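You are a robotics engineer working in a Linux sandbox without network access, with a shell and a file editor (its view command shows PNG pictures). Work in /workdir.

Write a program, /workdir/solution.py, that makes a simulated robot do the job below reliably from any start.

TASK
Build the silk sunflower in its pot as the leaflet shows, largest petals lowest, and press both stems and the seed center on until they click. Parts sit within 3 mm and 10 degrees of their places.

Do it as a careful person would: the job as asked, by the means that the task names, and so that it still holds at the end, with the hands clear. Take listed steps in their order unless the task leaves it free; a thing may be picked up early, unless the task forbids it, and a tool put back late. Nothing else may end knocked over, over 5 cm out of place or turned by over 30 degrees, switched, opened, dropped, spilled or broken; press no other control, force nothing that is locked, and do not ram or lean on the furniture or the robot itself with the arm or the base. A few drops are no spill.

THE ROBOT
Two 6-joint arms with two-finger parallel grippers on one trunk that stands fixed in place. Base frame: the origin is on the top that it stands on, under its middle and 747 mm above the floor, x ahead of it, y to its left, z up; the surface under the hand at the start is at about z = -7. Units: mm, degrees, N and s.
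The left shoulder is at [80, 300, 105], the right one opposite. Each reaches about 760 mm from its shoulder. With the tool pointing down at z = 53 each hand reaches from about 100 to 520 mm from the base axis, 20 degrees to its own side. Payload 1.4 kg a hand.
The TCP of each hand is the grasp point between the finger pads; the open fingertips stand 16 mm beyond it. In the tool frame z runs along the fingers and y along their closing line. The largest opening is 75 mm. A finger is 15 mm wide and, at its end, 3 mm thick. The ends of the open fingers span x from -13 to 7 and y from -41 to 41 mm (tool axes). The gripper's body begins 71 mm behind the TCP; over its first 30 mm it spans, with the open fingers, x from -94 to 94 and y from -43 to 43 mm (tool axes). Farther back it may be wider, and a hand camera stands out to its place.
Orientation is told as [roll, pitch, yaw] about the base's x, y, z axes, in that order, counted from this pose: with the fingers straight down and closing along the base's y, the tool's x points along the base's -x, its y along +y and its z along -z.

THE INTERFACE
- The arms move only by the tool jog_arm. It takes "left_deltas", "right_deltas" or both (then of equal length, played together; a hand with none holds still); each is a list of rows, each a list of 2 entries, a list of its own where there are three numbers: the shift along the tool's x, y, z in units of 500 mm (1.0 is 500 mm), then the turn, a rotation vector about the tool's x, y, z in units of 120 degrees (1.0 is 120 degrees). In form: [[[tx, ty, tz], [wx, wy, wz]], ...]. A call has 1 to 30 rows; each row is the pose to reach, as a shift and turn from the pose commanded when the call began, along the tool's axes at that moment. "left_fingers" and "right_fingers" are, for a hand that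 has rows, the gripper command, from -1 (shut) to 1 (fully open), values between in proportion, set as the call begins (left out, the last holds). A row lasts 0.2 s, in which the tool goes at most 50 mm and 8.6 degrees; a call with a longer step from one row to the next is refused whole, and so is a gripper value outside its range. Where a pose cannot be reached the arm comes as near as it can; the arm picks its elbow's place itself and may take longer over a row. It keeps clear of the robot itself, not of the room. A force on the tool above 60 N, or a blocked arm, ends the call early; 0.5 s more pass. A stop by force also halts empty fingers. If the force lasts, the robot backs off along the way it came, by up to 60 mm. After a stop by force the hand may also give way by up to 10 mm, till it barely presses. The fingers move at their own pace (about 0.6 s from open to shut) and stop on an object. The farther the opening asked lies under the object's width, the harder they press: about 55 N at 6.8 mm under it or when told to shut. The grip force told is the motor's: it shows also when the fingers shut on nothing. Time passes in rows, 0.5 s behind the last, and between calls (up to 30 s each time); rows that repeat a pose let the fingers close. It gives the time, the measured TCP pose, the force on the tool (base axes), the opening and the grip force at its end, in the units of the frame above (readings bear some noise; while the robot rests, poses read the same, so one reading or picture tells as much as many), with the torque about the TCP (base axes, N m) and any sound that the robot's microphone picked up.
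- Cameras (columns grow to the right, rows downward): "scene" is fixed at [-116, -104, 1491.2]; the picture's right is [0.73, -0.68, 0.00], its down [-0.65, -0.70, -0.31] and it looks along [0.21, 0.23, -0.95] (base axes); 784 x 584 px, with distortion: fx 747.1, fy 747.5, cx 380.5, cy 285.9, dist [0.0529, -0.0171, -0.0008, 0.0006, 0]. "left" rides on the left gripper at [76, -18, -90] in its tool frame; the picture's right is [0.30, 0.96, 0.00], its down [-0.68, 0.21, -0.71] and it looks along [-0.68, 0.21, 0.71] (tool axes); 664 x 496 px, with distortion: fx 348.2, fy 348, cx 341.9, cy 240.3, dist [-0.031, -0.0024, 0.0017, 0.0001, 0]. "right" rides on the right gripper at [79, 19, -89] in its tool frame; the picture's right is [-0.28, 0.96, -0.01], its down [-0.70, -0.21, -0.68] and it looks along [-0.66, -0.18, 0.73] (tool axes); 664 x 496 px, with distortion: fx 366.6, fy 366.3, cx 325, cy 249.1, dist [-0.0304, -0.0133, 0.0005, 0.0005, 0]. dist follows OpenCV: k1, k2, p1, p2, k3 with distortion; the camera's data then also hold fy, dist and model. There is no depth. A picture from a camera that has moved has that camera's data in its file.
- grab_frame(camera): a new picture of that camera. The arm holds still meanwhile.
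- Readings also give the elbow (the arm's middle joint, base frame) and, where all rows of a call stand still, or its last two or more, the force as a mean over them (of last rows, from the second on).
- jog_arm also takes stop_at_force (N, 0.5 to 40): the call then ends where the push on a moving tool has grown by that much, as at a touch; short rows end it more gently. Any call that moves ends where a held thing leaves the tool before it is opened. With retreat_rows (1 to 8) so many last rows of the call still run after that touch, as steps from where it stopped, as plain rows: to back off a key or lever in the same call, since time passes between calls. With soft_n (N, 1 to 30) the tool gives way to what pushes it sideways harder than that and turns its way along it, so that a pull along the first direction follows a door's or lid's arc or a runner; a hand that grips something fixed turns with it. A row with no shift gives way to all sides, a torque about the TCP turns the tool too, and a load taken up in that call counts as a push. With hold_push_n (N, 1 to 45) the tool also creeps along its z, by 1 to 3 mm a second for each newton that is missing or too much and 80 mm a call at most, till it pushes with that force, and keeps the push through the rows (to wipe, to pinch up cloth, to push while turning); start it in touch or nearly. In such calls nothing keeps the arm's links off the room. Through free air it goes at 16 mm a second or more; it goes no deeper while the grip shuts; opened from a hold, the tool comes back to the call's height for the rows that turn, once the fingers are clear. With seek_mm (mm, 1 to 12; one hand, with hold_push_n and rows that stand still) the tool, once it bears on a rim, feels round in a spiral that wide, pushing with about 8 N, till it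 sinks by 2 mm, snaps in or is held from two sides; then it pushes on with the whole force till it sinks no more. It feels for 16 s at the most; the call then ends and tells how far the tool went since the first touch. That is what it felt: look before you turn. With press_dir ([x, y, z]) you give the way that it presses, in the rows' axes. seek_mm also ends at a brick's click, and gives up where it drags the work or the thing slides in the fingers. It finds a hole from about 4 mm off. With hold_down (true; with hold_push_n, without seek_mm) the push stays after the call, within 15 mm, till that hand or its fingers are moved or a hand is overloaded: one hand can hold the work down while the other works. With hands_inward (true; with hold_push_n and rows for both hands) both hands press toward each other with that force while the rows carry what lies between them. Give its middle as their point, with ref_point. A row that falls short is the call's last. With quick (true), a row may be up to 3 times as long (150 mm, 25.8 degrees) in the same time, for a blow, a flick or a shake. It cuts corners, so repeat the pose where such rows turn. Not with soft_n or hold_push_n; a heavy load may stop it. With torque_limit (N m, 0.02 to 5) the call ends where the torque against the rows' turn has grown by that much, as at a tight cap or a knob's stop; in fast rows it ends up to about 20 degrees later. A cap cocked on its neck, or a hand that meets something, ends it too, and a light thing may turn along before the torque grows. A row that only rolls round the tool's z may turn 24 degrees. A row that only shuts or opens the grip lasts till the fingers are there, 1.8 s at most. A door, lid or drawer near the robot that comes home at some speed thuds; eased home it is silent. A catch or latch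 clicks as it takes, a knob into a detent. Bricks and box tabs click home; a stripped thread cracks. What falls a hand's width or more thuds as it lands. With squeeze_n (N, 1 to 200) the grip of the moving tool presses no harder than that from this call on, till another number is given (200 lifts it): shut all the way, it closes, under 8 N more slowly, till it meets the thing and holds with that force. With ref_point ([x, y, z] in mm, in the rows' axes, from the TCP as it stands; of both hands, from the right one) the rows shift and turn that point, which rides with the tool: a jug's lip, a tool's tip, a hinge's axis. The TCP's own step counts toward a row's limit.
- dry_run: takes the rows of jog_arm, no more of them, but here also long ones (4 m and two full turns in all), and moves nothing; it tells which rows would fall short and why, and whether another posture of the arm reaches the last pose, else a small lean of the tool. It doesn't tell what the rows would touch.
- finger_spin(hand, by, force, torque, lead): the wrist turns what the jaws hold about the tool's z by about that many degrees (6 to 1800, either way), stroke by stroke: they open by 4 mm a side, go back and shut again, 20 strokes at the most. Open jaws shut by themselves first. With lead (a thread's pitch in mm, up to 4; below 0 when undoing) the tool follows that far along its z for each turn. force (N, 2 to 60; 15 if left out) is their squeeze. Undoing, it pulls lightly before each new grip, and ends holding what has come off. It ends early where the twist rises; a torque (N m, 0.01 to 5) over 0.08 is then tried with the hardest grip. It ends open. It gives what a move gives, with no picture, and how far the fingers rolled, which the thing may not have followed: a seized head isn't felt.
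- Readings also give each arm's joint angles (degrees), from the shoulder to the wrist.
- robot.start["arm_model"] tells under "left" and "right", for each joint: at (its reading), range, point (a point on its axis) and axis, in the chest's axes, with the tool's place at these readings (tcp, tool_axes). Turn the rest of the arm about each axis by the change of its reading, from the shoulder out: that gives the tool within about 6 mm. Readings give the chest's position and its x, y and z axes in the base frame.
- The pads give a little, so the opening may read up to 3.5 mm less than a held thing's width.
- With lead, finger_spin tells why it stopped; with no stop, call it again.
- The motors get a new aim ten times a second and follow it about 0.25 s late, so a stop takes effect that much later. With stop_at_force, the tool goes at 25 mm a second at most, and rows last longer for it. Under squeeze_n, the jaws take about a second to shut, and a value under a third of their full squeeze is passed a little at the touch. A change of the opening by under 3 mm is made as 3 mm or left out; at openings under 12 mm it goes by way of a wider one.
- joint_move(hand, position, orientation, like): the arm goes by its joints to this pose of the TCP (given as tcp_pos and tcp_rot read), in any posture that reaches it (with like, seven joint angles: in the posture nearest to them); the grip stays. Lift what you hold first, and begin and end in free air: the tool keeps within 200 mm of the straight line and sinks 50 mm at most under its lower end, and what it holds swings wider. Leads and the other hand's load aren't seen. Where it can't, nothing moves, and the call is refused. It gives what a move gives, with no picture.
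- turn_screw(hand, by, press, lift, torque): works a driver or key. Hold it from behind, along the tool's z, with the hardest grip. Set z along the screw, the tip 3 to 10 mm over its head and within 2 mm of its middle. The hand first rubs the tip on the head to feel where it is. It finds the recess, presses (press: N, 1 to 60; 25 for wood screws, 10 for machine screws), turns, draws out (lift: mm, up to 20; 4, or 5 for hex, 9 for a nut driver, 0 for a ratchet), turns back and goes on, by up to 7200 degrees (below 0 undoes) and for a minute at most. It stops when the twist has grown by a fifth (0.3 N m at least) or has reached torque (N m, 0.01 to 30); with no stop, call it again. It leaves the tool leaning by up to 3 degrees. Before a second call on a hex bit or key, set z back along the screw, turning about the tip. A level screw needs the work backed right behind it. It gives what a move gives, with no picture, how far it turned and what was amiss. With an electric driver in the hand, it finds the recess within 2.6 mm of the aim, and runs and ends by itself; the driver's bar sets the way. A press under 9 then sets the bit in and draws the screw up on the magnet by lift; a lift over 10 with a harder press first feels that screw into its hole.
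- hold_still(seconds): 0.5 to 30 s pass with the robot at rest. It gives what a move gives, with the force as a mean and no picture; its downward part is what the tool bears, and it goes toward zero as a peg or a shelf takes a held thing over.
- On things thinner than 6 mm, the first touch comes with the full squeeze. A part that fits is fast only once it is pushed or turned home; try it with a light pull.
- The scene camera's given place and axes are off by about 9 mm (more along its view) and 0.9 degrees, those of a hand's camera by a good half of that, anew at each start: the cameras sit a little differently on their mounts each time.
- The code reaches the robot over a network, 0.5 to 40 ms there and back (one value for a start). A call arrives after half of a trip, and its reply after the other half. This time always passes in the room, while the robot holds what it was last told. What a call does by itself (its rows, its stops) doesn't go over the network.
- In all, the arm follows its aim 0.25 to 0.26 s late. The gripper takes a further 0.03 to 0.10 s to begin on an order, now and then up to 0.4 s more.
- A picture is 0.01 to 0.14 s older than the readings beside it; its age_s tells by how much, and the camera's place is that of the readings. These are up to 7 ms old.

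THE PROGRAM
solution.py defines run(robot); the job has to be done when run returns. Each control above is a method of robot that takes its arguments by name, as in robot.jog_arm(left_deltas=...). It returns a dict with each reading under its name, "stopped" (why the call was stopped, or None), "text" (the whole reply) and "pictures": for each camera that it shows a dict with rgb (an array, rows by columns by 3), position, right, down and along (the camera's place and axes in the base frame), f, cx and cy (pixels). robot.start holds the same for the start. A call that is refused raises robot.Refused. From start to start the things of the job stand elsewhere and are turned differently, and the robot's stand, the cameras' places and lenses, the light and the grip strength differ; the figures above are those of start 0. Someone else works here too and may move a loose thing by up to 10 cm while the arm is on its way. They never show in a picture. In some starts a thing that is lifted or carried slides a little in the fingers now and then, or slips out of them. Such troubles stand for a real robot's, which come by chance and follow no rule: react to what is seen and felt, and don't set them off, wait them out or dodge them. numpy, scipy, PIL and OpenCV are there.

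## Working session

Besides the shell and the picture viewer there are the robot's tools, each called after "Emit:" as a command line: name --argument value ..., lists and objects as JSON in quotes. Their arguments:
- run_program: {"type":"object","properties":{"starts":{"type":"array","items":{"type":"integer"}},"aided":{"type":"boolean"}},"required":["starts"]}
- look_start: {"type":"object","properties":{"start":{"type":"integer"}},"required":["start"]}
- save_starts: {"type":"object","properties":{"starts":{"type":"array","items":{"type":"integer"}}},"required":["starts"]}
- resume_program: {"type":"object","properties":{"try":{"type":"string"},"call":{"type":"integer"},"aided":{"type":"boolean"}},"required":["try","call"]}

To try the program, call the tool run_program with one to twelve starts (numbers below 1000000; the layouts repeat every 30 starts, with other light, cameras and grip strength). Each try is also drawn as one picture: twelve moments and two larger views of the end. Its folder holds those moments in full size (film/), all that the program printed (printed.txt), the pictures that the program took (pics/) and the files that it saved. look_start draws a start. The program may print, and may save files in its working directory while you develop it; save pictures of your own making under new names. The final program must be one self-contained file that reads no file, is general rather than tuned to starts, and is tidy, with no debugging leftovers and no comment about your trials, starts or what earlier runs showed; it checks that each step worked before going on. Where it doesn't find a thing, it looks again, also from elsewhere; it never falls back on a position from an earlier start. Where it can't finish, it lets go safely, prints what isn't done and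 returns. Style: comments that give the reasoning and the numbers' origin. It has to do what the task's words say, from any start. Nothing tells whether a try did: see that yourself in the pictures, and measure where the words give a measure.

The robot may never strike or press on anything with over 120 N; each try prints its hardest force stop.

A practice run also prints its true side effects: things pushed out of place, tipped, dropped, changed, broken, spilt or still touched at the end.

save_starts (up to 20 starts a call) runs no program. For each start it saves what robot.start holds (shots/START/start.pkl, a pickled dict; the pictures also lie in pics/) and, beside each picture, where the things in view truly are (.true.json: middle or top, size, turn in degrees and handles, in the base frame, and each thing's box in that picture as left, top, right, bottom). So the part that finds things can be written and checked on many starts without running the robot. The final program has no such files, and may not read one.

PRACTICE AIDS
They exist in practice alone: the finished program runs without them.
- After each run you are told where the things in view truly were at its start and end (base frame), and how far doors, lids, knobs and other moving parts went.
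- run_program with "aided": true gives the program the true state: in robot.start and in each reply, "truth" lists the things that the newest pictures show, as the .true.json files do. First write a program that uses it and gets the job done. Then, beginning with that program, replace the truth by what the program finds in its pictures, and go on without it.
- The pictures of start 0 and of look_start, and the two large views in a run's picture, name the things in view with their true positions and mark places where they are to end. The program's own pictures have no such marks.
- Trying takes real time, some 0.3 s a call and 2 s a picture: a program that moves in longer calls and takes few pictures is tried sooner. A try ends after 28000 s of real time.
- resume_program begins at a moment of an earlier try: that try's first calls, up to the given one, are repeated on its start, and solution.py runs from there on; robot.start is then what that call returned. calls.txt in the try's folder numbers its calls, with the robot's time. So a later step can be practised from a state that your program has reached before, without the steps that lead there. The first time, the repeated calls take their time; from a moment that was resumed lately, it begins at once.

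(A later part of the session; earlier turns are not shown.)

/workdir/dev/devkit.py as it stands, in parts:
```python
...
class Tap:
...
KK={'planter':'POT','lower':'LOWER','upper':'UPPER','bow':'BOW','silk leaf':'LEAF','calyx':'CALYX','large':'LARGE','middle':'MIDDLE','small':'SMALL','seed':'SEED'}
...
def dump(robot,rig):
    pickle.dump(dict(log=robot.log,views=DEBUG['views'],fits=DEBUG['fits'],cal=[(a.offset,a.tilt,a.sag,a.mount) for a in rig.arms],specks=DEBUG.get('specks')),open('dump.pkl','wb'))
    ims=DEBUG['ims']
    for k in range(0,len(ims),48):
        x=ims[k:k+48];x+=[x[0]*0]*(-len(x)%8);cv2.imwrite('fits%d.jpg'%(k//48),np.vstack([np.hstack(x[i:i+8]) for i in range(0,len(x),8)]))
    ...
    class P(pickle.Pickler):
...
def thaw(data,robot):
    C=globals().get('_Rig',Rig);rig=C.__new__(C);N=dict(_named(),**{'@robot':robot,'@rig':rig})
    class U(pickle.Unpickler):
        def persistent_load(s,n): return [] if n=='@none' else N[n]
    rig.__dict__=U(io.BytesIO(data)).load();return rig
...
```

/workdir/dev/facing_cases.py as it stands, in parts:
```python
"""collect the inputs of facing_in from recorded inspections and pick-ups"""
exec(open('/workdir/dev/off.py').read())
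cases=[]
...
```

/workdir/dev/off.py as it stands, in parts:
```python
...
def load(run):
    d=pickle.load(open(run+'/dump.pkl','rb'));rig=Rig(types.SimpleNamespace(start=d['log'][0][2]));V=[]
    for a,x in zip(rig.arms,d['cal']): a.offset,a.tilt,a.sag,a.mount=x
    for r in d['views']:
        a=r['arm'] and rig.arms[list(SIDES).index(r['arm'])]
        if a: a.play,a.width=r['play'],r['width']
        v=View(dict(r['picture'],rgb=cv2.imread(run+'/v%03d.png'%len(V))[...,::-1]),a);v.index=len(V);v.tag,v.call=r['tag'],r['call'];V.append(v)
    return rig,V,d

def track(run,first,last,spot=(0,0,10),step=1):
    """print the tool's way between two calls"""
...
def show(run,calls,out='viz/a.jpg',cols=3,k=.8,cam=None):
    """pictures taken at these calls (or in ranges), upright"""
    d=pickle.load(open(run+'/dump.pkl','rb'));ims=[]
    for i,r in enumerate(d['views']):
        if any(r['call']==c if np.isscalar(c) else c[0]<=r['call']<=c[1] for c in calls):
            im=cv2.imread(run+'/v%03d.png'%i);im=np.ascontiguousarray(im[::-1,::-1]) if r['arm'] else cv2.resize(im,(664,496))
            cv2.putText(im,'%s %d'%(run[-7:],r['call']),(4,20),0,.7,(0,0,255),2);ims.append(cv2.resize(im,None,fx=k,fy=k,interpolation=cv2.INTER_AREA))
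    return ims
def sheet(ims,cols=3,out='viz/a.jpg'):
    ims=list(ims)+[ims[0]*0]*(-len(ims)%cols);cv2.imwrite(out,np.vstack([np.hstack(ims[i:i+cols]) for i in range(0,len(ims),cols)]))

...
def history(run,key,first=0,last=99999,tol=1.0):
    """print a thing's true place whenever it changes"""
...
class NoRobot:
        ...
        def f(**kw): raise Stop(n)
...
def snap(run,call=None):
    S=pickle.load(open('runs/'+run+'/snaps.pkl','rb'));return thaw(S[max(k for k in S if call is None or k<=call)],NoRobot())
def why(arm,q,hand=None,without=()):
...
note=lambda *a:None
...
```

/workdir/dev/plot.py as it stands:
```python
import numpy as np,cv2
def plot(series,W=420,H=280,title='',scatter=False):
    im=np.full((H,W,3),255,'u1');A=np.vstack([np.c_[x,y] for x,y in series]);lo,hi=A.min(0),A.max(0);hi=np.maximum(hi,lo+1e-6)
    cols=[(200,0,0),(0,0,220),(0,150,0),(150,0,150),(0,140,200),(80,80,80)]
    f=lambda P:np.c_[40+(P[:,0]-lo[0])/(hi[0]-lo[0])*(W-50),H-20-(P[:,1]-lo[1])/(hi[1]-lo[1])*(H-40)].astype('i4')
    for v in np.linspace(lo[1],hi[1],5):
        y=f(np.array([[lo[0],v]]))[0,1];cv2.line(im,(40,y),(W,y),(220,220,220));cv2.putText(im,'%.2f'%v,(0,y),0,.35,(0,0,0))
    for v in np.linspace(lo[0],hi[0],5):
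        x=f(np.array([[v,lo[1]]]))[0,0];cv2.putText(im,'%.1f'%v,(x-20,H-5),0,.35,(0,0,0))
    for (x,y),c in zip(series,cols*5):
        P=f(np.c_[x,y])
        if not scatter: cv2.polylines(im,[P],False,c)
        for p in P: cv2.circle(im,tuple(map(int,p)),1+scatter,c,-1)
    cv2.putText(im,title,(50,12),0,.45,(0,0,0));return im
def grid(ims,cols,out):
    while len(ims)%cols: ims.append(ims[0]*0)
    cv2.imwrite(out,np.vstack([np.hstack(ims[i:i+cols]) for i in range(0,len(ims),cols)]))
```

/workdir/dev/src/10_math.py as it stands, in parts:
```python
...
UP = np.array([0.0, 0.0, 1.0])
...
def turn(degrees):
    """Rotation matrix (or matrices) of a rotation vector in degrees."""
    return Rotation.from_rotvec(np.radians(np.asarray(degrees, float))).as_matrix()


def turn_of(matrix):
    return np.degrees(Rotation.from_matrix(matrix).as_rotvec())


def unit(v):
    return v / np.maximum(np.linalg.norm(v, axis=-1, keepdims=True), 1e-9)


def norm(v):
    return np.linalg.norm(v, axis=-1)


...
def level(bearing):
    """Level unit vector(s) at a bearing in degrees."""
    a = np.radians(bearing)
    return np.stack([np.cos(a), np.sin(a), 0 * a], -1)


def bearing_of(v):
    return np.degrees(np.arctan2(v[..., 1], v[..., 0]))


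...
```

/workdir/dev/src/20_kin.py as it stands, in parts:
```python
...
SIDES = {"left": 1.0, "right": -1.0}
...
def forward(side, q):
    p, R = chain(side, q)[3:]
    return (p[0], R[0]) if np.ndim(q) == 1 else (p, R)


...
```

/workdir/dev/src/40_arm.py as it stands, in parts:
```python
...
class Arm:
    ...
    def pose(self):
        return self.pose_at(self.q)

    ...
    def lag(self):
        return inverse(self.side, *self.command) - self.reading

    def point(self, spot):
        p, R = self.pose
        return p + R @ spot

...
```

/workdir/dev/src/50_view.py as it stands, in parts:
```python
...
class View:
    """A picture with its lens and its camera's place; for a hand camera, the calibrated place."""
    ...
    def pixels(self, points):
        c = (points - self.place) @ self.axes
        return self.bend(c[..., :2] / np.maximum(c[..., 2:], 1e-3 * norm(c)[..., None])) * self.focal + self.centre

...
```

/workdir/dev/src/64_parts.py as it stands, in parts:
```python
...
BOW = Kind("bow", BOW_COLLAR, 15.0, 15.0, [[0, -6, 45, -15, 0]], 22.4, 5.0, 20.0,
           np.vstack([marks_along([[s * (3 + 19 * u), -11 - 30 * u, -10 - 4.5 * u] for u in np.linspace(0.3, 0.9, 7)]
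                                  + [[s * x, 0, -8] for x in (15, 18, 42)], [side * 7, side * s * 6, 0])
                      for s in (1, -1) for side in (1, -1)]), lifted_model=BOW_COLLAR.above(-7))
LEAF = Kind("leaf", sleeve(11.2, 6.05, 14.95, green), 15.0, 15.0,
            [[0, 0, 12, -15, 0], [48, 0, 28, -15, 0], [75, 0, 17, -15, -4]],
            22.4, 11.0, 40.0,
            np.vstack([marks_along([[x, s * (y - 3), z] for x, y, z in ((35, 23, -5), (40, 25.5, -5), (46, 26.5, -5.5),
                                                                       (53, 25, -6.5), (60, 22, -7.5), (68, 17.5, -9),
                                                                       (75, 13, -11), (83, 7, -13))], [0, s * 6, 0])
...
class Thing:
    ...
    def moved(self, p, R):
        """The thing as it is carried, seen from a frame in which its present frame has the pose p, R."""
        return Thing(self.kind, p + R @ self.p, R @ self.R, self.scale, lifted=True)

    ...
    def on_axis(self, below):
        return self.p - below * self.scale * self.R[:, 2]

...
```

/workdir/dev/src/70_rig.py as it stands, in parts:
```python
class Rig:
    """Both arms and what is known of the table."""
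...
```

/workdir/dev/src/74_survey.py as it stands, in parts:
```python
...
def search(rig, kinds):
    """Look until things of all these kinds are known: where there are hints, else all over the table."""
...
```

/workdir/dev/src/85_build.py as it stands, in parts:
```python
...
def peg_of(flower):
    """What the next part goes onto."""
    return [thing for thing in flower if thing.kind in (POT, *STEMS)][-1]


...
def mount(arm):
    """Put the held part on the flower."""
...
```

```bash
cd /workdir && cat dev/src/60_calib.py; ls dev
```

```text
# ---------------------------------------------------------------------------------------------
# Calibration. The readings are off by degrees, the fits are a millimetre wide. So each start
# begins with pictures from many postures; the joint offsets and the cameras' mounts are those
# that make the same specks (leaflet, parts, room) line up in all of them.
# ---------------------------------------------------------------------------------------------
# Spreads of the unknowns: joint offsets, mount shift (mm), mount turn, foot tilt (degrees), sag.
SPREAD = np.array([0.7, 0.5, 0.5, 2.2, 1.2, 2.7] + [5.0] * 3 + [0.4] * 3 + [0.25] * 2 + [0.008, 0.02, 0.04])
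WOBBLE = 0.04  # degrees that a joint is off in one picture alone; now and then it is far more


def speck_tracks(views):
    """Specks seen in three or more views: view numbers, speck numbers, pinhole coordinates."""
    sift = cv2.SIFT_create(1100, contrastThreshold=0.02)
    found = []
    for view in views:
        keys, looks = sift.detectAndCompute(cv2.cvtColor(view.rgb, cv2.COLOR_RGB2GRAY), None)
        if looks is None:
            keys, looks = [], np.ones((0, 128), np.float32)
        pixels = np.array([key.pt for key in keys]).reshape(-1, 2) - 0.25  # SIFT's doubling shifts them
        found.append((view.flat(pixels), np.sqrt(looks / np.maximum(looks.sum(1, keepdims=True), 1))))
    parent = {}

    def root(node):
        while parent.setdefault(node, node) != node:
            node = parent[node]
        return node

    for i, (xy_i, looks_i) in enumerate(found):
        for j, (xy_j, looks_j) in enumerate(found[:i]):
            if min(len(xy_i), len(xy_j)) < 20:
                continue
            apart = np.sqrt(np.maximum(2 - 2 * looks_i @ looks_j.T, 0))
            best, two = apart.argmin(1), np.partition(apart, 1, axis=1)
            good = (two[:, 0] < 0.75 * two[:, 1]) & (apart.argmin(0)[best] == np.arange(len(best)))
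            good &= norm(xy_i - xy_j[best]) > 0.01  # specks on the fingers ride along
            good = np.flatnonzero(good)
            if len(good) < 16:
                continue
            _, agree = cv2.findEssentialMat(xy_i[good], xy_j[best[good]], np.eye(3), cv2.USAC_ACCURATE,
                                            0.999, 0.8 / views[i].focal[0])
            if agree is not None and agree.sum() >= 14:
                for k in good[agree[:, 0] > 0]:
                    parent[root((i, k))] = root((j, best[k]))
    tracks = {}
    for node in parent:
        tracks.setdefault(root(node), []).append(node)
    tracks = [t for t in tracks.values() if len({i for i, _ in t}) == len(t) >= 3]
    if len(tracks) < 100:
        raise Trouble("too few specks to calibrate the arms")
    return (np.array([i for t in tracks for i, _ in t]), np.repeat(np.arange(len(tracks)), list(map(len, tracks))),
            np.array([found[i][0][k] for t in tracks for i, k in t]))


def cross_matrix(v):
    return np.cross(np.eye(3), v[..., None, :])


def calibrate(arms, views, tracks=None):
    """Bundle adjustment. Sets the arms' offsets and mounts; gives the well-seen specks' places."""
    which, speck, seen = tracks or speck_tracks(views)
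    size, count = len(SPREAD), speck[-1] + 1
    owner = np.array([arms.index(view.arm) for view in views])
    readings, plays = np.array([v.reading for v in views]), np.array([v.play for v in views])
    focal = np.array([view.focal[0] for view in views])[which, None]
    columns = np.c_[size * owner[which, None] + np.arange(size), size * len(arms) + 6 * which[:, None] + np.arange(6)]

    def cameras(x):
        places, axes = np.zeros((len(views), 3)), np.zeros((len(views), 3, 3))
        for k, (arm, part) in enumerate(zip(arms, x)):
            arm.offset, arm.tilt = part[:6].copy(), turn(FOOT_TILT + [*part[12:14], 0])
            arm.sag = SAG + [0, *part[14:], 0, 0]
            arm.mount = arm.told_mount[0] + part[6:9], turn(part[9:12]) @ arm.told_mount[1]
            mine = owner == k
            p, R = arm.pose_at(arm.true_joints(readings[mine], plays[mine] + wobble[mine]))
            places[mine], axes[mine] = p + R @ arm.mount[0], R @ arm.mount[1]
        return places, axes

    def by_speck(values):
        return np.add.reduceat(values, np.searchsorted(speck, np.arange(count)))

    x, wobble = np.zeros((len(arms), size)), np.zeros((len(views), 6))
    places, axes = cameras(x)
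    # First guess: the depth along a speck's first ray at which its other rays pass nearest.
    rays = unit(np.einsum("nij,nj->ni", axes[which], np.c_[seen, np.ones(len(seen))]))
    first = np.searchsorted(speck, np.arange(count))
    tries = places[which[first], None] + np.geomspace(150, 5000, 40)[:, None] * rays[first, None]
    misses = by_speck(norm(unit(tries[speck] - places[which, None]) - rays[:, None]))
    points = tries[np.arange(count), misses.argmin(1)]

    for step in range(32):
        moves = []
        for k in range(size):
            nudged = cameras(x + 1e-3 * np.eye(size)[k])
            moves.append(np.c_[nudged[0] - places, np.radians(turn_of(nudged[1] @ axes.transpose(0, 2, 1)))] / 1e-3)
        moves = np.stack(moves, -1)
        sight = points[speck] - places[which]
        c = np.einsum("nji,nj->ni", axes[which], sight)
        depth = np.maximum(c[:, 2:], 30)
        error = (c[:, :2] / depth - seen) * focal
        # Wrong matches lose their say as the tolerance shrinks from 25 px to the specks' own noise.
        weight = 1 / np.sqrt(1 + (norm(error) / max(0.5, 25 * 0.82 ** step)) ** 2) / 0.6
        lens = np.concatenate([np.tile(np.eye(2), (len(c), 1, 1)), -(c[:, :2] / depth)[..., None]], 2)
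        d_point = (weight[:, None] * focal / depth)[..., None] * lens @ axes[which].transpose(0, 2, 1)
        d_own = np.concatenate([-d_point, d_point @ cross_matrix(sight)], 2) @ moves[which]
        d_arms = np.zeros((len(c), 2, x.size + wobble.size))
        np.put_along_axis(d_arms, columns[:, None], np.concatenate([d_own, d_own[..., :6]], 2), 2)
        misfit = (error * weight[:, None])[..., None]
        damping = (3 / norm(points - places.mean(0)))[:, None, None] ** 2 * np.eye(3)
        inverse_point = np.linalg.inv(by_speck(d_point.transpose(0, 2, 1) @ d_point) + damping)
        mixed, pull = by_speck(d_point.transpose(0, 2, 1) @ d_arms), by_speck(d_point.transpose(0, 2, 1) @ misfit)
        # The specks' places are eliminated first (Schur complement), which leaves a small system.
        prior = np.r_[np.tile(SPREAD, len(arms)) ** -2.0, 1 / (WOBBLE ** 2 + wobble.ravel() ** 2 / 4)]
        flat, shared = d_arms.reshape(-1, len(prior)), (inverse_point @ mixed).reshape(-1, len(prior))
        normal = flat.T @ flat + np.diag(prior) - shared.T @ mixed.reshape(shared.shape)
        slope = flat.T @ misfit.ravel() + prior * np.r_[x.ravel(), wobble.ravel()] - shared.T @ pull.ravel()
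        change = -np.linalg.solve(normal, slope)
        points -= (inverse_point @ (pull + mixed @ change[:, None]))[..., 0]
        x += change[:x.size].reshape(x.shape)
        wobble += change[x.size:].reshape(wobble.shape)
        places, axes = cameras(x)

    for view in views:
        view.relocate()
    good = norm(error) < 1.5
    if min(good[owner[which] == k].sum() for k in range(len(arms))) < 300:
        raise Trouble("the pictures do not agree well enough to calibrate the arms")
    spread = np.sqrt(np.trace(inverse_point, axis1=1, axis2=2))
    DEBUG.update(x=x, cov=np.linalg.inv(normal), err=norm(error), which=which, wobble=wobble)
    return points[(by_speck(good.astype(int)) >= 3) & (spread < 5)]


ba0.py
ba1.py
build.sh
devkit.py
dims.py
e1.py
e10.py
e2.py
e3.py
e4.py
e5.py
e6.py
e7.py
e8.py
e9.py
ed.py
facing_cases.py
facing_test.py
feas.py
fing.py
fit0.py
fit1.py
fit2.py
fit3.py
kin0.py
lib0.py
mont.py
off.py
plot.py
src
t.py
t2.py
tile.py
tr.py
```

```bash
cd /workdir && cat > dev/stats.py <<'E'
exec(open('/workdir/dev/off.py').read())
import re
for run in sorted(sum((glob.glob('runs/%s*'%a) for a in sys.argv[1:]),[])):
    L=open(run+'/notes.txt').read().split('\n');out=[];cur=None
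    for i,l in enumerate(L):
        m=re.match(r'(.*) (left|right) score',l)
        if m:
            mv=re.search(r'moved \[(.*?)\]',L[i+1]);out.append(' %s%s%.1f'%(m[1][:2].upper(),m[2][0],norm(np.array(mv[1].split(),float)) if mv else -1))
        elif l.startswith('   blocked'): out.append('b')
        elif l.startswith('   entered') and '(0, 0)' not in l: out.append(re.search(r'\(.*?\)',l)[0].replace(' ',''))
        elif l.startswith('Trouble'): out.append('!')
    print(run[5:],re.sub('b{4,}',lambda m:'b*%d'%len(m[0]),''.join(out)))
E
python3 dev/stats.py 029 030 031
```

```text
029_start12  LOr0.6!!!!! BOr0.4 BOl0.5 LEr0.2 LEl1.3 UPl1.1 CAl0.6 LAl0.5 MIl0.1 SMl0.9 SEr0.3
029_start13  LOl0.9 BOl0.4 LEl0.1 LEr0.7 UPl0.6 CAl0.6 LAr0.2 MIl0.7 SMl0.8 SEr0.2
029_start20  LOl0.2 BOr0.2 LEr0.9 LEr0.9 UPr0.2 CAl0.6 LAl0.7!!!!!!! LAl1.1!!! LAl0.7!b*10(-2,2)!!!
029_start24  LOr0.3 SMr0.6 BOr0.5 LEr0.3 LEr1.0! UPr0.6 CAr0.2 LAr0.3 MIr0.2 SMr0.2 SEr0.4!!!!!!!!!!!!!
029_start26  LOr0.3! BOr0.2 LEr0.6 LEr0.4 UPr0.2 CAl0.4 LAr0.3! MIl0.1 SMl0.2 SEr0.4
029_start27  LOr0.4!! SEl-1.0!!!!! SEl0.5 BOr0.1 LEl0.7 LEr0.4 UPr0.3 CAl0.3 LAl0.4 MIl0.4 SMl0.3 SEl0.8
029_start3  LOr0.6! SEr0.3 BOr0.3 LEl0.2! LEr0.4 UPl0.6 CAl0.7!!! CAl0.2 LAl1.2 MIl0.9!!!!!! SMl0.3 SMr1.8! SMr1.0b*6!bb(-1.5,0) SEl1.4
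029_start5  LOl0.2 BOl0.4 LEl0.2 LEl0.8 UPl0.4 CAl0.1 LAl0.5 MIl0.1 SMl0.7 SEl0.9
030_start1  LOr0.5 BOr0.8! BOr1.2 LEr0.2! LEr0.4 UPr0.3 CAl0.6 LAr1.7 MIl0.4 SMl0.8 SEr0.5
030_start14 !!!!!!!!!!!!!!!!!!!
030_start15  LOl0.4 BOr1.1! BOr0.8 BOl1.0 LEl0.3 LEr0.8 UPl0.6 CAl2.6! CAl2.0 LAl0.5 MIl0.6 SMl0.5 SEr0.8
030_start16  LOl0.3 BOr0.4 LEr0.6! LEl2.1 UPl0.4 CAl0.2 LAl0.6 MIl0.2 MIl0.3 SMl0.2 SEr0.7
030_start17  LOl0.2 BOl0.6 LEl0.2 LEl1.2 UPl0.4 CAl0.9 LAl0.5 MIl0.7 SMl0.3 SEl0.9
030_start18  LOl0.3 BOr0.9 LEr0.5 LEl0.8 UPl0.7 CAl0.6 LAl0.3 MIl0.2 SMl0.3 SEl0.8
030_start2  LOl0.8 SEr0.3 BOr0.4 LEl2.3 LEr0.5 UPr0.2 CAl0.6 LAl0.7 MIl0.7b!!!!!!!!!!
030_start20  LOr0.6 BOr0.2 LEr0.9 LEr1.5 UPr0.4 CAl0.8! CAl0.4! CAl0.4! CAl0.9! CAl1.0! CAl0.3! CAl0.5! CAl0.9! CAl1.1! CAl0.3! CAl0.7! CAl0.4! CAl0.3! CAl0.3! CAl1.3! CAl1.0! CAl1.7! CAl0.8! CAl0.8
030_start21  LOr0.1 BOl0.7 LEr0.5 LEr0.3 UPr0.8 CAl1.2 LAl0.3 MIl0.2 SMl0.5! SEr0.1
030_start24  LOr0.5 SMr0.9 BOr0.2 LEr0.4 LEr0.8 UPr0.1 CAr0.7 LAr0.2 MIr0.9 SMr0.4 SEr0.3
031_start14  LOl0.1 BOl0.7 LEl0.5 LEl0.5 UPl0.3 CAl0.8 LAl1.7 MIl1.1 SMl0.7 SEl0.7
031_start22  LOl0.4 BOr0.8 LEr0.8 LEr0.6 UPl0.6 CAl0.4 LAl0.3 MIl0.3 SMl0.1 SEl0.6
031_start23  LOl0.1 BOr0.2 LEr0.8 LEr0.8 UPl0.2 CAl0.6 LAl0.8 MIl0.2 SMl0.2 SEl1.5
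031_start24  LOr0.6 SMr0.5 BOr0.5 LEr0.6 LEr1.5 UPr0.3 CAr0.6 LAr0.4 MIr0.8 SMr0.6 SEr0.5
031_start29  LOl0.5 BOr0.4 LEl0.5 LEl1.2 UPl0.3 CAl1.0bb(-1.5,0)!bb(-1.5,0)!!!!!!!!!!!!!!!!!
031_start33  LOr0.9! SEr0.9 BOr1.0 LEl0.6 LEr1.4 UPr0.2 CAl0.5 LAl0.8bb(-1.5,0)!b*6!b*10(-2,2)! LAl0.8 MIl0.4 SMl1.1 SMr1.6 SEr1.2
031_start36  LOr0.2 BOr0.6 LEl0.2 LEr0.8b(1.5,0)b*7!b(1.5,0)b*7!b(1.5,0)b*7!! LEr0.3 UPr0.5!!!!!!!!!!
031_start39  LOl0.2 BOl0.5 LEr0.3b*7!b*7!bb(-1.5,0) LEl0.2 UPl0.5 CAl1.6! CAl0.4 LAl1.1 MIl1.8 SMl3.0! SMl3.5! SMl3.3! SMl2.2! SMl1.3!
031_start40  LOl0.4 BOr0.4 LEl0.5 LEr0.5 UPl0.2 CAl0.4 LAl0.2 MIl0.2 SMl0.1 SEr0.5
031_start41 
031_start50  LOl0.1 BOr0.1 LEr0.6 LEr0.3 UPl0.4 CAl1.3 LAl0.9 MIl0.9 SMl0.3 SEr0.2!!! SEr0.3!!! SEr0.4!!! SEr0.6!!
031_start56  LOr0.4 BOr0.7! BOr1.1 BOl0.9 LEr0.4 LEr1.2 UPr0.1 CAl0.5!
```

```bash
cd /workdir && awk '/calyx (left|right) score/{f=1} f' runs/031_start29/notes.txt | cut -c1-130 | grep -v "spot v" | sed 's/ scale.*//' | head -36;  cat > /tmp/c.py <<'E'
exec(open('dev/off.py').read())
r='runs/031_start29'
sheet(show(r,[(560,660)],k=.55)[-8:],4)
E
python3 /tmp/c.py
```

```text
calyx left score 6.9 lean 30 yaw 350
      fit#119 [545] shares [0.77] moved [-0.3   0.88 -0.2 ] turn [0. 0. 0.]
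      fit#120 [565] shares [0.91] moved [-0.7   0.04 -1.67] turn [-0.1 -0.   0. ]
      fit#121 [565] shares [0.91] moved [-0.71  0.07 -1.67] turn [-0.8 -0.1 -0. ]
@565
      fit#122 [567] shares [0.77 0.98 0.99] moved [ 0.16 -0.21 -0.11] turn [ 0.2 -0.4  0. ]
      fit#123 [569] shares [0.9] moved [-0.02 -0.06 -0.01] turn [-0.1 -0.  -0. ]
      fit#124 [569] shares [0.92] moved [-0.01 -0.03 -0.01] turn [-0.5 -0.1 -0. ]
   blocked (0, 0) [ 1.8 -0.1  2.1] 592
      fit#125 [602] shares [0.89] moved [0.04 0.05 0.01] turn [-0.   0.1 -0. ]
      fit#126 [602] shares [0.88] moved [0.07 0.08 0.01] turn [-0.3  0.5 -0. ]
   blocked (1.5, 0) [ 2.5 -1.1  2.4] 630
      fit#127 [635] shares [0.91] moved [ 0.02 -0.02  0.  ] turn [ 0.   0.1 -0. ]
      fit#128 [635] shares [0.88] moved [0.05 0.   0.  ] turn [-0.   0.7  0. ]
   entered (-1.5, 0) [-2.2  0.6 -4.9] 644
   down [ 3.7 -2.9 45.2] [ 0.5 -1.9  5.7] clicks 0 650
Trouble: the calyx did not slide onto its peg 657
@658
      fit#129 [661] shares [0.93] moved [ 3.58 -3.76  0.23] turn [-0.1 -0.9  0. ]
      fit#130 [663] shares [0.92 0.93] moved [0.15 0.43 0.22] turn [ 0.4 -0.4  0. ]
      fit#131 [666] shares [0.52] moved [ 0.06 -0.57  0.61] turn [0.  0.3 0. ]
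      fit#132 [666] shares [0.97] moved [ 0.19 -0.18 -0.29] turn [1.3 6.3 0. ]
The calyx has slid in the fingers.
      fit#133 [668] shares [0.94] moved [0.02 0.02 0.  ] turn [0. 0. 0.]
      fit#134 [668] shares [0.95] moved [0.01 0.01 0.  ] turn [ 0.1 -0.  -0. ]
   blocked (0, 0) [ 1.8 -0.7  1.2] 688
      fit#135 [696] shares [0.95] moved [ 0.05  0.1  -0.01] turn [0. 0. 0.]
      fit#136 [696] shares [0.95] moved [ 0.05  0.09 -0.01] turn [0.1 0.2 0. ]
   blocked (1.5, 0) [ 2.7 -1.5  1.3] 714
      fit#137 [721] shares [0.96] moved [-0.02 -0.11  0.06] turn [0.1 0.1 0. ]
      fit#138 [721] shares [0.95] moved [-0.01 -0.09  0.05] turn [0.3 0.3 0. ]
   entered (-1.5, 0) [-1.4  1.3 -4.8] 739
   down [ 4.6 -2.9 42.6] [ 2.4 -1.1  5.7] clicks 0 746
Trouble: the calyx did not slide onto its peg 755
@756
      fit#139 [759] shares [0.95] moved [ 4.66 -1.    0.13] turn [ 0.2 -0.6  0. ]
```

View /workdir/viz/a.jpg

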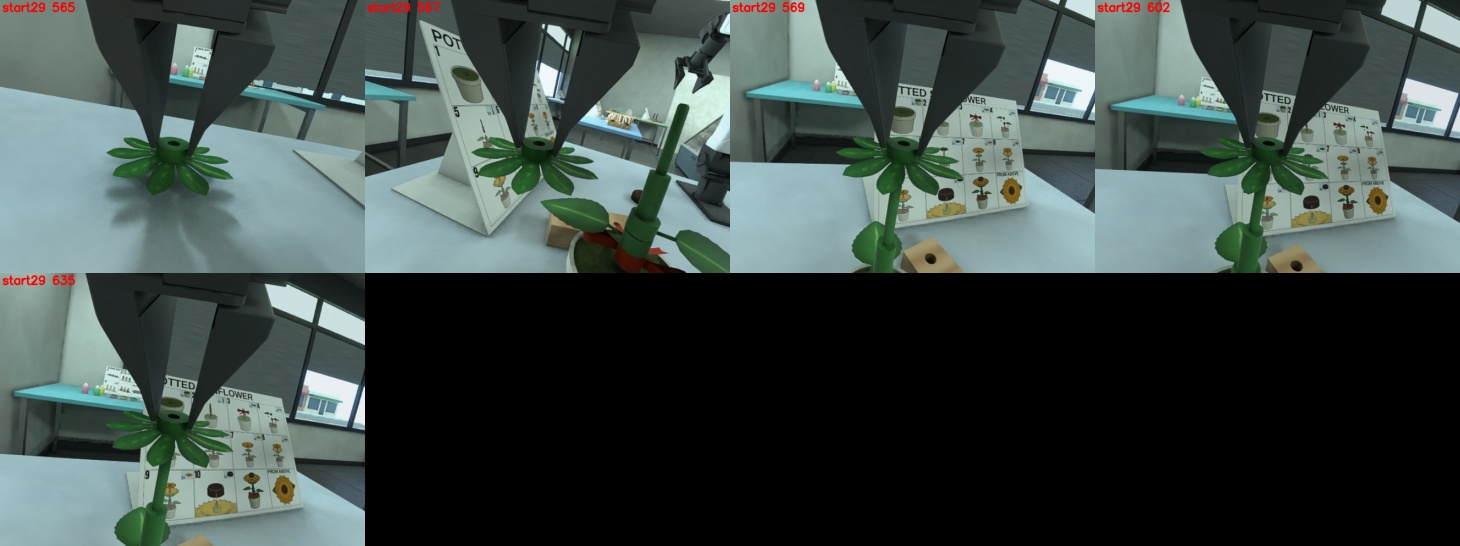

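```bash
cd /workdir && cat >> dev/off.py <<'E'

def entry(run,at,first,last,key,pegkey,step=1):
    """the held part's end against the peg, as thought and as true"""
    R=snap(run,at);arm=[a for a in R.arms if a.held is not None][0];end=arm.held.on_axis(arm.held.kind.length);peg=peg_of(R.flower).p
    rig,V,d=load('runs/'+run)
    for a in rig.arms: a.play=np.zeros(6)
    for k,(name,kw,rep,tag) in enumerate(d['log']):
        if 'left_tcp_pos' not in rep or k==0: continue
        rig.note(rep)
        for a in rig.arms:
            if a.name+'_deltas' in kw:
                p0,R0=a.command;t,w=kw[a.name+'_deltas'][-1];a.command=p0+R0@np.array(t)*500,R0@turn(np.array(w)*120)
                if len(kw[a.name+'_deltas'])>8:
                    (p,R),(p1,R1)=a.command,forward(a.side,a.reading);a.command=p+.1*(p1-p),turn(.1*turn_of(R1@R.T))@R
                if first<=k<=last and k%step==0:
                    T=[[t for t in rep.get('truth',[]) if n in t['name']] for n in (key,pegkey)];s=''
                    if all(T): t=min(T[0],key=lambda t:norm(t['centre']-a.pose[0]));s='true %s tilt %s peg %s'%((np.array(t['centre'])-T[1][0]['centre']).astype(int),t['tilt'],np.int0(T[1][0]['centre'][:2]) if hasattr(np,'int0') else np.array(T[1][0]['centre'][:2],int))
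                    print(k,(a.point(end)-peg).round(1),'lag',a.lag[1:4].round(1),'F',a.force.round().astype(int),s)
E
cat > /tmp/c.py <<'E'
exec(open('dev/off.py').read())
entry('031_start29',565,580,596,'calyx','upper');entry('031_start29',565,636,652,'calyx','upper')
history('runs/031_start29','calyx',540,566,.5)
track('runs/031_start29',554,564)
E
python3 /tmp/c.py
```

```text
580 [ 0.7 -0.7  2.2] lag [-0.2  0.4 -0.3] F [ 2 -3  4] true [ 7 -3 49] tilt 1 peg [338 109]
581 [ 1.  -1.   2.2] lag [-0.3  0.8 -0.4] F [ 1 -2  5] true [ 7 -3 49] tilt 1 peg [338 109]
582 [ 1.4 -1.1  2.4] lag [-0.3  1.  -0.3] F [ 1 -1  6] true [ 6 -3 49] tilt 2 peg [339 109]
583 [ 1.5 -0.9  2.3] lag [-0.3  1.3 -0.3] F [ 1 -2  4] true [ 6 -3 49] tilt 2 peg [339 109]
584 [ 1.4 -0.5  2.3] lag [-0.3  1.4 -0.2] F [ 2 -3  4] true [ 6 -3 49] tilt 2 peg [339 109]
585 [ 1.6 -0.5  2.3] lag [0.4 0.7 0.8] F [ 1 -1  6] true [ 7 -3 49] tilt 3 peg [339 109]
586 [ 1.8 -0.7  2.2] lag [0.2 1.1 0.7] F [ 1 -1  5] true [ 7 -3 49] tilt 3 peg [339 109]
587 [ 1.9 -0.6  2.3] lag [0.4 1.  1. ] F [ 2 -2  7] true [ 7 -3 48] tilt 4 peg [339 109]
588 [ 1.8 -0.4  2.1] lag [0.7 0.9 1.5] F [2 0 5] true [ 7 -3 48] tilt 4 peg [339 109]
589 [ 1.8 -0.4  2.1] lag [0.6 1.1 1.5] F [2 0 7] true [ 7 -3 48] tilt 5 peg [339 109]
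590 [ 1.8 -0.4  2. ] lag [0.6 1.4 1.5] F [2 0 6] true [ 7 -3 48] tilt 5 peg [339 109]
591 [ 1.8 -0.3  2. ] lag [0.6 1.6 1.6] F [1 0 6] true [ 7 -3 48] tilt 5 peg [339 109]
592 [ 2.  -0.3  2. ] lag [0.6 1.8 1.7] F [1 0 8] true [ 7 -3 48] tilt 5 peg [339 109]
593 [ 2.  -0.5  2.4] lag [ 0.1 -0.3  0.2] F [ 0  1 -1] true [ 7 -3 48] tilt 6 peg [339 109]
594 [ 2.  -0.5  2.4] lag [-0.1 -0.3  0.4] F [ 0  0 -1] true [ 7 -3 48] tilt 6 peg [339 109]
595 [ 1.7 -0.6  2.4] lag [-0.3 -0.3  0.6] F [ 1  1 -1] true [ 7 -3 48] tilt 6 peg [339 109]
596 [ 1.5 -0.5  2.4] lag [-0.4 -0.5  0.8] F [1 0 1] true [ 7 -3 48] tilt 6 peg [339 109]
636 [ 1.5 -0.8  5.7] lag [-0.5  0.1  0.8] F [ 3 -2  3] true [ 5 -2 51] tilt 11 peg [341 108]
637 [-0.9  0.7  4.5] lag [-0.5 -0.   0.7] F [ 2 -1  2] true [ 3  0 50] tilt 11 peg [341 108]
638 [-1.   0.8  4.2] lag [-0.6  0.4  0.3] F [4 0 3] true [ 3  0 50] tilt 11 peg [341 108]
639 [-2.3  1.5  1.1] lag [-0.6  0.2  0. ] F [ 2 -1  2] true [ 1  0 47] tilt 10 peg [341 108]
640 [-2.8  1.6  0.3] lag [-0.5  0.3 -0.4] F [2 0 2] true [ 1  0 46] tilt 10 peg [341 108]
641 [-2.9  1.4  0.3] lag [-0.3  0.5 -0.8] F [0 0 1] true [ 1  0 46] tilt 10 peg [341 108]
642 [-2.2  0.5 -0.5] lag [-0.1  0.4 -0.8] F [1 1 2] true [ 1 -1 45] tilt 10 peg [341 108]
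643 [-1.7  0.1 -1.6] lag [-0.1  0.5 -0.8] F [1 0 2] true [ 1  0 44] tilt 10 peg [342 107]
644 [-2.   0.4 -5. ] lag [-0.2  0.2 -0.8] F [1 0 1] true [ 0  0 40] tilt 10 peg [342 107]
645 [-0.8 -0.3 -8.5] lag [-0.3  0.4 -0.8] F [ 2 -2  2] true [ 0 -1 37] tilt 10 peg [343 107]
646 [ 1.9 -2.1 -8.8] lag [-0.2  0.7 -0.2] F [ 2 -1  4] true [ 1 -1 37] tilt 10 peg [345 105]
647 [ 2.3 -2.3 -8.9] lag [-0.2  1.1  0.1] F [ 1 -1  4] true [ 0 -1 37] tilt 10 peg [346 105]
648 [ 2.8 -2.6 -9.2] lag [0.1 1.1 0.9] F [ 2 -2  6] true [ 1  0 37] tilt 10 peg [346 104]
649 [ 2.6 -2.5 -9.3] lag [0.5 0.9 1.9] F [ 1 -3  6] true [ 0 -1 37] tilt 10 peg [346 105]
650 [ 3.  -2.3 -9.6] lag [0.7 1.1 2.4] F [ 0 -2  6] true [ 1 -1 37] tilt 10 peg [346 105]
651 [ 3.2 -2.9 -9.2] lag [ 0.  -0.1  0.2] F [ 0 -2  1] true [ 1 -1 37] tilt 10 peg [346 105]
652 [ 3.1 -2.5 -9.2] lag [-0.4 -0.6  1. ] F [ 2 -1  0] true [ 1 -1 36] tilt 10 peg [346 105]
540 green calyx [582.0, 227.0, -4.0] [86.0, 82.0, 10.0] 61.0 [-9.0, 2.0]
564 green calyx [579.0, 227.0, 16.0] [86.0, 82.0, 10.0] 61.0 [9.0, 24.0]
566 green calyx [429.0, 143.0, 151.0] [86.0, 82.0, 10.0] -9.0 [141.0, 161.0]
554 l [594.2 235.2  18.9] lag [ 0.3 -0.5  0.1 -0.3  0.1  0.3] F [2.6 0.9 0.2] w 39.8
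555 l [593.2 235.3  16.4] lag [ 0.4 -0.5  0.1 -0.6  0.1  0.3] F [2.4 1.4 0.8] w 39.8
556 l [593.7 234.2  15.7] lag [ 0.3 -0.3  0.3 -0.8  0.1  0.3] F [2.4 0.4 0.9] w 39.8
557 l [593.  234.3  13.1] lag [ 0.2 -0.2  0.2 -0.8  0.1  0.2] F [1.9 0.  0.2] w 39.8
558 l [593.1 234.3  10.9] lag [ 0.2 -0.  -0.1 -0.6  0.1  0.2] F [5.4 0.1 0.4] w 39.8
559 l [593.9 234.2  10.9] lag [ 0.2  0.   0.1 -0.7  0.1  0.1] F [1.4 1.3 1.1] w 39.8
560 l [593.6 234.2   9.8] lag [ 0.2 -0.   0.3 -0.9  0.1  0.1] F [ 1.1 -0.4  1.3] w 39.8
561 l [593.9 234.2   9.8] lag [ 0.1 -0.1  0.6 -1.1  0.1  0.1] F [0.1 0.2 1.1] w 39.8
562 l [593.9 234.2   8.9] lag [ 0.1 -0.1  0.6 -1.   0.1  0. ] F [1.4 0.9 0.5] w 39.8
563 l [594.6 234.6   7. ] lag [ 0.1 -0.1  0.  -0.2 -0.1  0.1] F [ 3.1  -0.33  1.28] w 22.0
564 l [591.9 234.9  28.6] lag [ 0.1 -1.1 -1.5  1.  -0.   0.1] F [-0.3  0.1 -1.1] w 22.0
```

```bash
cd /workdir && cat > dev/inhand.py <<'E'
"""true error of the held part against the peg at the first entry, with the pictures that could have told it"""
exec(open('/workdir/dev/off.py').read())
NAME={v:k for k,v in KK.items()};KN={globals()[v]:v for v in NAME};out=[]
for run in sorted(sum((glob.glob('runs/%s*'%a) for a in sys.argv[1:]),[])):
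    S=pickle.load(open(run+'/snaps.pkl','rb'));d=pickle.load(open(run+'/dump.pkl','rb'));keys=sorted(S)
    rig=Rig(types.SimpleNamespace(start=d['log'][0][2]));P={}
    for a,x in zip(rig.arms,d['cal']): a.offset,a.tilt,a.sag,a.mount=x
    for k,(name,kw,rep,tag) in enumerate(d['log']):
        if k and 'left_tcp_pos' in rep and name=='jog_arm': rig.note(rep);P[k]=[a.pose for a in rig.arms]
    for at,nxt in zip(keys,keys[1:]+[len(d['log'])]):
        R=thaw(S[at],NoRobot());arm=[a for a in R.arms if a.held is not None]
        if not arm or arm[0].tries: continue
        arm=arm[0];held=arm.held;kind=held.kind;peg=peg_of(R.flower);E=[];i=R.arms.index(arm)
        for k in range(at,nxt):
            if k not in P: continue
            p,Rt=P[k][i];th=held.moved(p,Rt);end=th.on_axis(kind.length);T=d['log'][k][2].get('truth',[])
            if norm((end-peg.p)[:2])>6 or not 5<end[2]-peg.p[2]<60: continue
            if end[2]-peg.p[2]<6 and E: break
            a=[t for t in T if NAME[KN[kind]] in t['name']];b=[t for t in T if NAME[KN[peg.kind]] in t['name']]
            if not a or not b: continue
            t=min(a,key=lambda t:norm(t['centre']-p));Q=turn([0,0,t['yaw']]);c=t['centre']-(40*Q[:,0] if kind is LEAF else -15.5*Q[:,1] if kind is BOW else 0)*R.scale
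            e=(c-b[0]['centre'])-(th.on_axis(kind.length/2)-peg.p);f=level(bearing_of(Rt[:,1])-90);E.append([e@f,e@np.cross(UP,f)])
            if len(E)>3: break
        if not E: continue
        fits=[f for f in d['fits'] if f[0]<=at];pre=max(k for k in keys if k<at)
        out.append(dict(run=run,at=at,pre=pre,kind=KN[kind],arm=i,e=np.mean(E,0),r=norm((arm.source.p-arm.foot)[:2]),dz=arm.source.p[2]-R.table-kind.tall*R.scale,scale=R.scale,held=(held.p,held.R),lean=np.degrees(np.arctan2(-held.R[0,2],-held.R[2,2]))))
pickle.dump(out,open('/tmp/inhand.pkl','wb'))
for kind in NAME:
    X=[o for o in out if o['kind']==kind]
    if X: e=np.array([o['e'] for o in X]);print(kind,len(X),'mean',e.mean(0),'sd',e.std(0),'|',' '.join('%s:%.1f(r%.0f dz%.0f)'%(o['run'][6:8]+'/'+o['run'][14:],o['e'][0],o['r'],o['dz']) for o in X if abs(o['e'][0])>1.9 and kind not in('BOW',)))
E
python3 dev/inhand.py 028 029 030 031
```

```text
Traceback (most recent call last):
  File "/workdir/dev/inhand.py", line 12, in <module>
    if not arm or arm[0].tries: continue
                  ^^^^^^^^^^^^
AttributeError: 'Arm' object has no attribute 'tries'
```

```bash
cd /workdir && sed -i 's/arm\[0\].tries/getattr(arm[0],"tries",0)/' dev/inhand.py && python3 dev/inhand.py 028 029 030 031
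```

```text
LOWER 34 mean [ 0.06 -0.06] sd [0.6  0.73] | 28/8:2.0(r307 dz-0)
UPPER 30 mean [-0.17 -0.06] sd [1.07 0.59] | 29/3:-3.4(r552 dz2) 30/2:2.4(r487 dz-1) 31/56:-1.9(r290 dz1)
BOW 32 mean [ 0.06 -0.37] sd [0.9 1.1] | 
LEAF 62 mean [0.14 0.02] sd [1.12 0.9 ] | 28/7:3.0(r324 dz-1) 28/8:2.4(r525 dz1) 28/8:2.6(r278 dz1) 29/3:-3.3(r235 dz-3) 31/29:-2.3(r286 dz-1)
CALYX 28 mean [ 2.14 -0.23] sd [9.62 0.71] | 30/24:3.6(r490 dz-1) 31/29:6.0(r538 dz6) 31/50:-3.6(r602 dz-4) 31/56:51.4(r583 dz2)
LARGE 26 mean [-0.33  0.11] sd [2.21 2.34] | 29/20:-6.9(r155 dz1) 29/24:-2.0(r413 dz-0) 30/1:2.7(r574 dz2) 30/16:-2.0(r153 dz-1) 30/18:-5.4(r196 dz-0) 30/2:-2.4(r287 dz-1) 31/33:2.9(r262 dz3) 31/40:3.6(r189 dz-0)
MIDDLE 24 mean [-0.45  0.05] sd [1.58 1.52] | 29/13:-4.5(r325 dz-1) 29/27:2.5(r218 dz1) 30/1:-3.4(r472 dz1) 30/2:2.5(r170 dz1) 31/40:-2.9(r421 dz-0)
SMALL 25 mean [ 0.76 -0.13] sd [1.75 1.09] | 28/8:3.4(r596 dz-3) 29/26:2.4(r288 dz0) 29/3:6.8(r471 dz4) 31/24:2.4(r397 dz0)
SEED 26 mean [ 0.06 -0.39] sd [1.07 0.98] | 29/3:-2.6(r329 dz1) 31/33:2.7(r375 dz3) 31/50:-1.9(r373 dz1)
```

```bash
cd /workdir && cat > /tmp/c.py <<'E'
exec(open('dev/off.py').read())
for run,calls in (('031_start29',(538,545)),('031_start39',(1181,1186)),('031_start39',(1413,1418)),('031_start39',(1440,1445)),('031_start39',(1484,1489)),('031_start39',(1720,1725))):
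    rig,V,d=load('runs/'+run);F=[f for f in d['fits'] if calls[0]<=f[0]<=calls[1]];p=F[-1][2];print(run,p,rig.arms[0].offset,rig.arms[0].mount[0]-rig.arms[0].told_mount[0],turn_of(rig.arms[0].tilt))
    for v in V:
        if calls[0]<=v.call<=calls[1] and v.arm: r=p-v.place;print('  ',v.call,'dist %.0f bearing %.0f elev %.0f'%(norm(r),bearing_of(r),np.degrees(np.arcsin(-unit(r)[2]))),'q',v.reading.round(0),'px',v.pixels(p).round(),'play',v.play)
E
python3 /tmp/c.py; grep -B3 "calyx left score" runs/031_start29/notes.txt | head -4 | cut -c1-130
```

```text
      fit#116 [539] shares [0.95 0.29] moved [ 4.74  0.56 -4.43] turn [ 0.1 -0.3 -0. ] scale 1.024
      fit#117 [541] shares [0.89 0.34] moved [ 0.09 -0.52 -1.71] turn [-0.   0.1  0. ] scale 1.024
      fit#118 [543] shares [0.79 0.86] moved [-6.08 -0.82  4.42] turn [0.1 0.2 0. ] scale 1.024
calyx left score 6.9 lean 30 yaw 350bash:  7025 Killed                     python3 /tmp/c.py
```

```bash
cd /workdir && cat dev/src/50_view.py | sed -n 1,60p; cat >> dev/off.py <<'E'

class LazyViews:
    def __init__(s,run,rig,d): s.run,s.rig,s.d=run,rig,d
    def __len__(s): return len(s.d['views'])
    def __getitem__(s,i):
        r=s.d['views'][i];a=r['arm'] and s.rig.arms[list(SIDES).index(r['arm'])]
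        if a: a.play,a.width=r['play'],r['width']
        v=View(dict(r['picture'],rgb=cv2.imread(s.run+'/v%03d.png'%i)[...,::-1]),a);v.index=i;v.call=r['call'];return v
    def at(s,a,b): return [s[i] for i,r in enumerate(s.d['views']) if a<=r['call']<=b]
def load(run):
    d=pickle.load(open(run+'/dump.pkl','rb'));rig=Rig(types.SimpleNamespace(start=d['log'][0][2]))
    for a,x in zip(rig.arms,d['cal']): a.offset,a.tilt,a.sag,a.mount=x
    return rig,LazyViews(run,rig,d),d
E
sed -i 's/for v in V:/for v in V.at(*calls):/' /tmp/c.py; python3 /tmp/c.py
```

```text
# ---------------------------------------------------------------------------------------------
# Pictures
# ---------------------------------------------------------------------------------------------
# A whole finger and its carriage as faces n . (x, y from the pad, z) <= d, to tell what they hide.
FINGER_FACES = [np.array([[0, -1, 0, 0], [0, 0, 1, 15], [1, 0, 0.06, 6.8], [-0.8, 0, 0.6, 14], [0, 0.95, 0.3, 7.2]]),
                np.array([[0, 0, 1, -62], [1, 0, 0, 15], [-1, 0, 0, 100]], float)]


def behind_fingers(eye, points, opening, margin=1.2):
    """Whether the fingers cut the lines from the eye to the points (all in the tool frame)."""
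    hidden = np.zeros(points.shape[:-1], bool)
    for sign in (1, -1):
        for faces in FINGER_FACES:
            normals = faces[:, :3] * [1, sign, 1]
            closing = (points - eye) @ normals.T + 1e-9
            share = (faces[:, 3] + margin + faces[:, 1] * opening / 2 - normals @ eye) / closing
            enter, leave = np.where(closing < 0, share, 0).max(-1), np.where(closing > 0, share, 1).min(-1)
            hidden |= np.maximum(enter, 0) < np.minimum(leave, 1)
    return hidden


def camera_axes(picture):
    u, _, v = np.linalg.svd(np.array([picture["right"], picture["down"], picture["along"]], float).T)
    return u @ v


class View:
    """A picture with its lens and its camera's place; for a hand camera, the calibrated place."""

    def __init__(self, picture, arm=None):
        self.rgb = np.ascontiguousarray(picture["rgb"][..., :3], np.uint8)
        self.smooth = cv2.GaussianBlur(self.rgb.astype(np.float32), (0, 0), 0.6)
        self.focal = np.array([picture["f"], picture.get("fy", picture["f"])], float)
        self.centre = np.array([picture["cx"], picture["cy"]], float)
        self.dist = np.array(picture.get("dist", np.zeros(5)), float)
        self.place, self.axes = np.array(picture["position"], float), camera_axes(picture)
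        self.arm = arm
        if arm is not None:
            R = self.axes @ arm.told_mount[1].T
            self.reading = inverse(arm.side, self.place - R @ arm.told_mount[0], R)
            self.play, self.width = arm.play.copy(), arm.width
            self.relocate()

    def relocate(self):
        arm = self.arm
        self.tool = p, R = arm.pose_at(arm.true_joints(self.reading, self.play))
        self.place, self.axes = p + R @ arm.mount[0], R @ arm.mount[1]

    def bend(self, xy):
        k1, k2, p1, p2, k3 = self.dist
        x, y = xy[..., 0], xy[..., 1]
        r2 = np.minimum(x * x + y * y, 2.5)  # the polynomial folds back far outside the picture
        k = 1 + r2 * (k1 + r2 * (k2 + r2 * k3))
        return np.stack([x * k + 2 * p1 * x * y + p2 * (r2 + 2 * x * x),
                         y * k + 2 * p2 * x * y + p1 * (r2 + 2 * y * y)], -1)

    def pixels(self, points):
        c = (points - self.place) @ self.axes
        return self.bend(c[..., :2] / np.maximum(c[..., 2:], 1e-3 * norm(c)[..., None])) * self.focal + self.centre

031_start29 [594.57 233.93   6.97] [-0.18  0.3  -0.02 -4.63  1.59 -1.3 ] [-0.65  1.73  3.69] [-0.01 -1.28  0.  ]
   539 dist 142 bearing -59 elev 30 q [ -1.  55.  44.  63.  58. -50.] px [307. 126.] play [ 0.14 -0.01  0.   -0.    0.06  0.04]
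   541 dist 131 bearing 56 elev 39 q [ 10.  57.  37.  82. 117.  74.] px [281. 106.] play [-0.14 -0.01  0.   -0.   -0.06 -0.04]
   543 dist 133 bearing -30 elev 36 q [  4.  50.  53.  54.  73. -24.] px [341. 135.] play [ 0.14  0.01 -0.    0.    0.06  0.04]
   545 dist 140 bearing -4 elev 31 q [ 7. 45. 64. 47. 86. -2.] px [347. 183.] play [-0.14  0.01 -0.    0.   -0.06 -0.04]
031_start39 [538.43 362.72  14.2 ] [ 0.46  0.49  0.15 -4.97  1.09  6.64] [-1.81  3.39 -4.98] [-0.14 -1.49  0.  ]
   1182 dist 139 bearing 10 elev 42 q [-8. 38. 73. 48. 90. -7.] px [301. 143.] play [-0.14 -0.01 -0.    0.    0.06  0.04]
   1184 dist 116 bearing 83 elev 44 q [ -6.  55.  43.  69. 110.  42.] px [416. 128.] play [-0.14 -0.01  0.   -0.   -0.06 -0.04]
   1186 dist 153 bearing 14 elev 35 q [-7. 31. 84. 41. 91. -4.] px [297. 175.] play [ 0.14  0.01 -0.    0.    0.06  0.04]
031_start39 [619.98 479.72  16.38] [ 0.46  0.49  0.15 -4.97  1.09  6.64] [-1.81  3.39 -4.98] [-0.14 -1.49  0.  ]
   1414 dist 119 bearing 17 elev 36 q [-17.  58.  40.  46.  77. -21.] px [411.  86.] play [ 0.14 -0.01  0.    0.    0.06  0.04]
   1416 dist 143 bearing 72 elev 23 q [ -9.  57.  42.  52. 130.  37.] px [333. 108.] play [-0.14  0.01 -0.   -0.   -0.06 -0.04]
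   1418 dist 148 bearing 25 elev 25 q [-17.  48.  60.  38.  92.  -4.] px [304. 176.] play [ 0.14  0.01 -0.    0.    0.06  0.04]
031_start39 [619.8  483.14  17.48] [ 0.46  0.49  0.15 -4.97  1.09  6.64] [-1.81  3.39 -4.98] [-0.14 -1.49  0.  ]
   1441 dist 130 bearing 17 elev 32 q [-19.  58.  39.  50.  89.  -9.] px [289. 129.] play [ 0.14 -0.01  0.    0.    0.06 -0.04]
   1443 dist 129 bearing 68 elev 30 q [-11.  59.  38.  41. 109.  11.] px [492.  91.] play [-0.14 -0.01  0.    0.   -0.06 -0.04]
   1445 dist 147 bearing 25 elev 25 q [-18.  47.  61.  37.  91.  -5.] px [307. 169.] play [ 0.14  0.01 -0.    0.    0.06  0.04]
031_start39 [623.13 485.39  13.36] [ 0.46  0.49  0.15 -4.97  1.09  6.64] [-1.81  3.39 -4.98] [-0.14 -1.49  0.  ]
   1485 dist 125 bearing 37 elev 36 q [-17.  59.  37.  48. 100.   7.] px [321.  81.] play [-0.14 -0.01  0.    0.   -0.06  0.04]
   1487 dist 126 bearing -10 elev 21 q [-23.  51.  56.  40.  54. -43.] px [389. 140.] play [ 0.14  0.01 -0.    0.    0.06  0.04]
   1489 dist 148 bearing 22 elev 24 q [-18.  48.  61.  36.  91.  -6.] px [292. 169.] play [-0.14  0.01 -0.    0.   -0.06 -0.04]
031_start39 [635.49 488.18  20.61] [ 0.46  0.49  0.15 -4.97  1.09  6.64] [-1.81  3.39 -4.98] [-0.14 -1.49  0.  ]
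   1721 dist 127 bearing 22 elev 29 q [-18.  55.  46.  39.  88.  -9.] px [331. 115.] play [-0.14 -0.01  0.    0.    0.06 -0.04]
   1723 dist 126 bearing 68 elev 15 q [-12.  64.  33.  52. 124.  34.] px [312. 181.] play [-0.14 -0.01  0.   -0.   -0.06 -0.04]
   1725 dist 150 bearing 25 elev 26 q [-18.  46.  62.  31.  91.  -4.] px [319. 123.] play [ 0.14 -0.01 -0.    0.    0.06  0.04]
```

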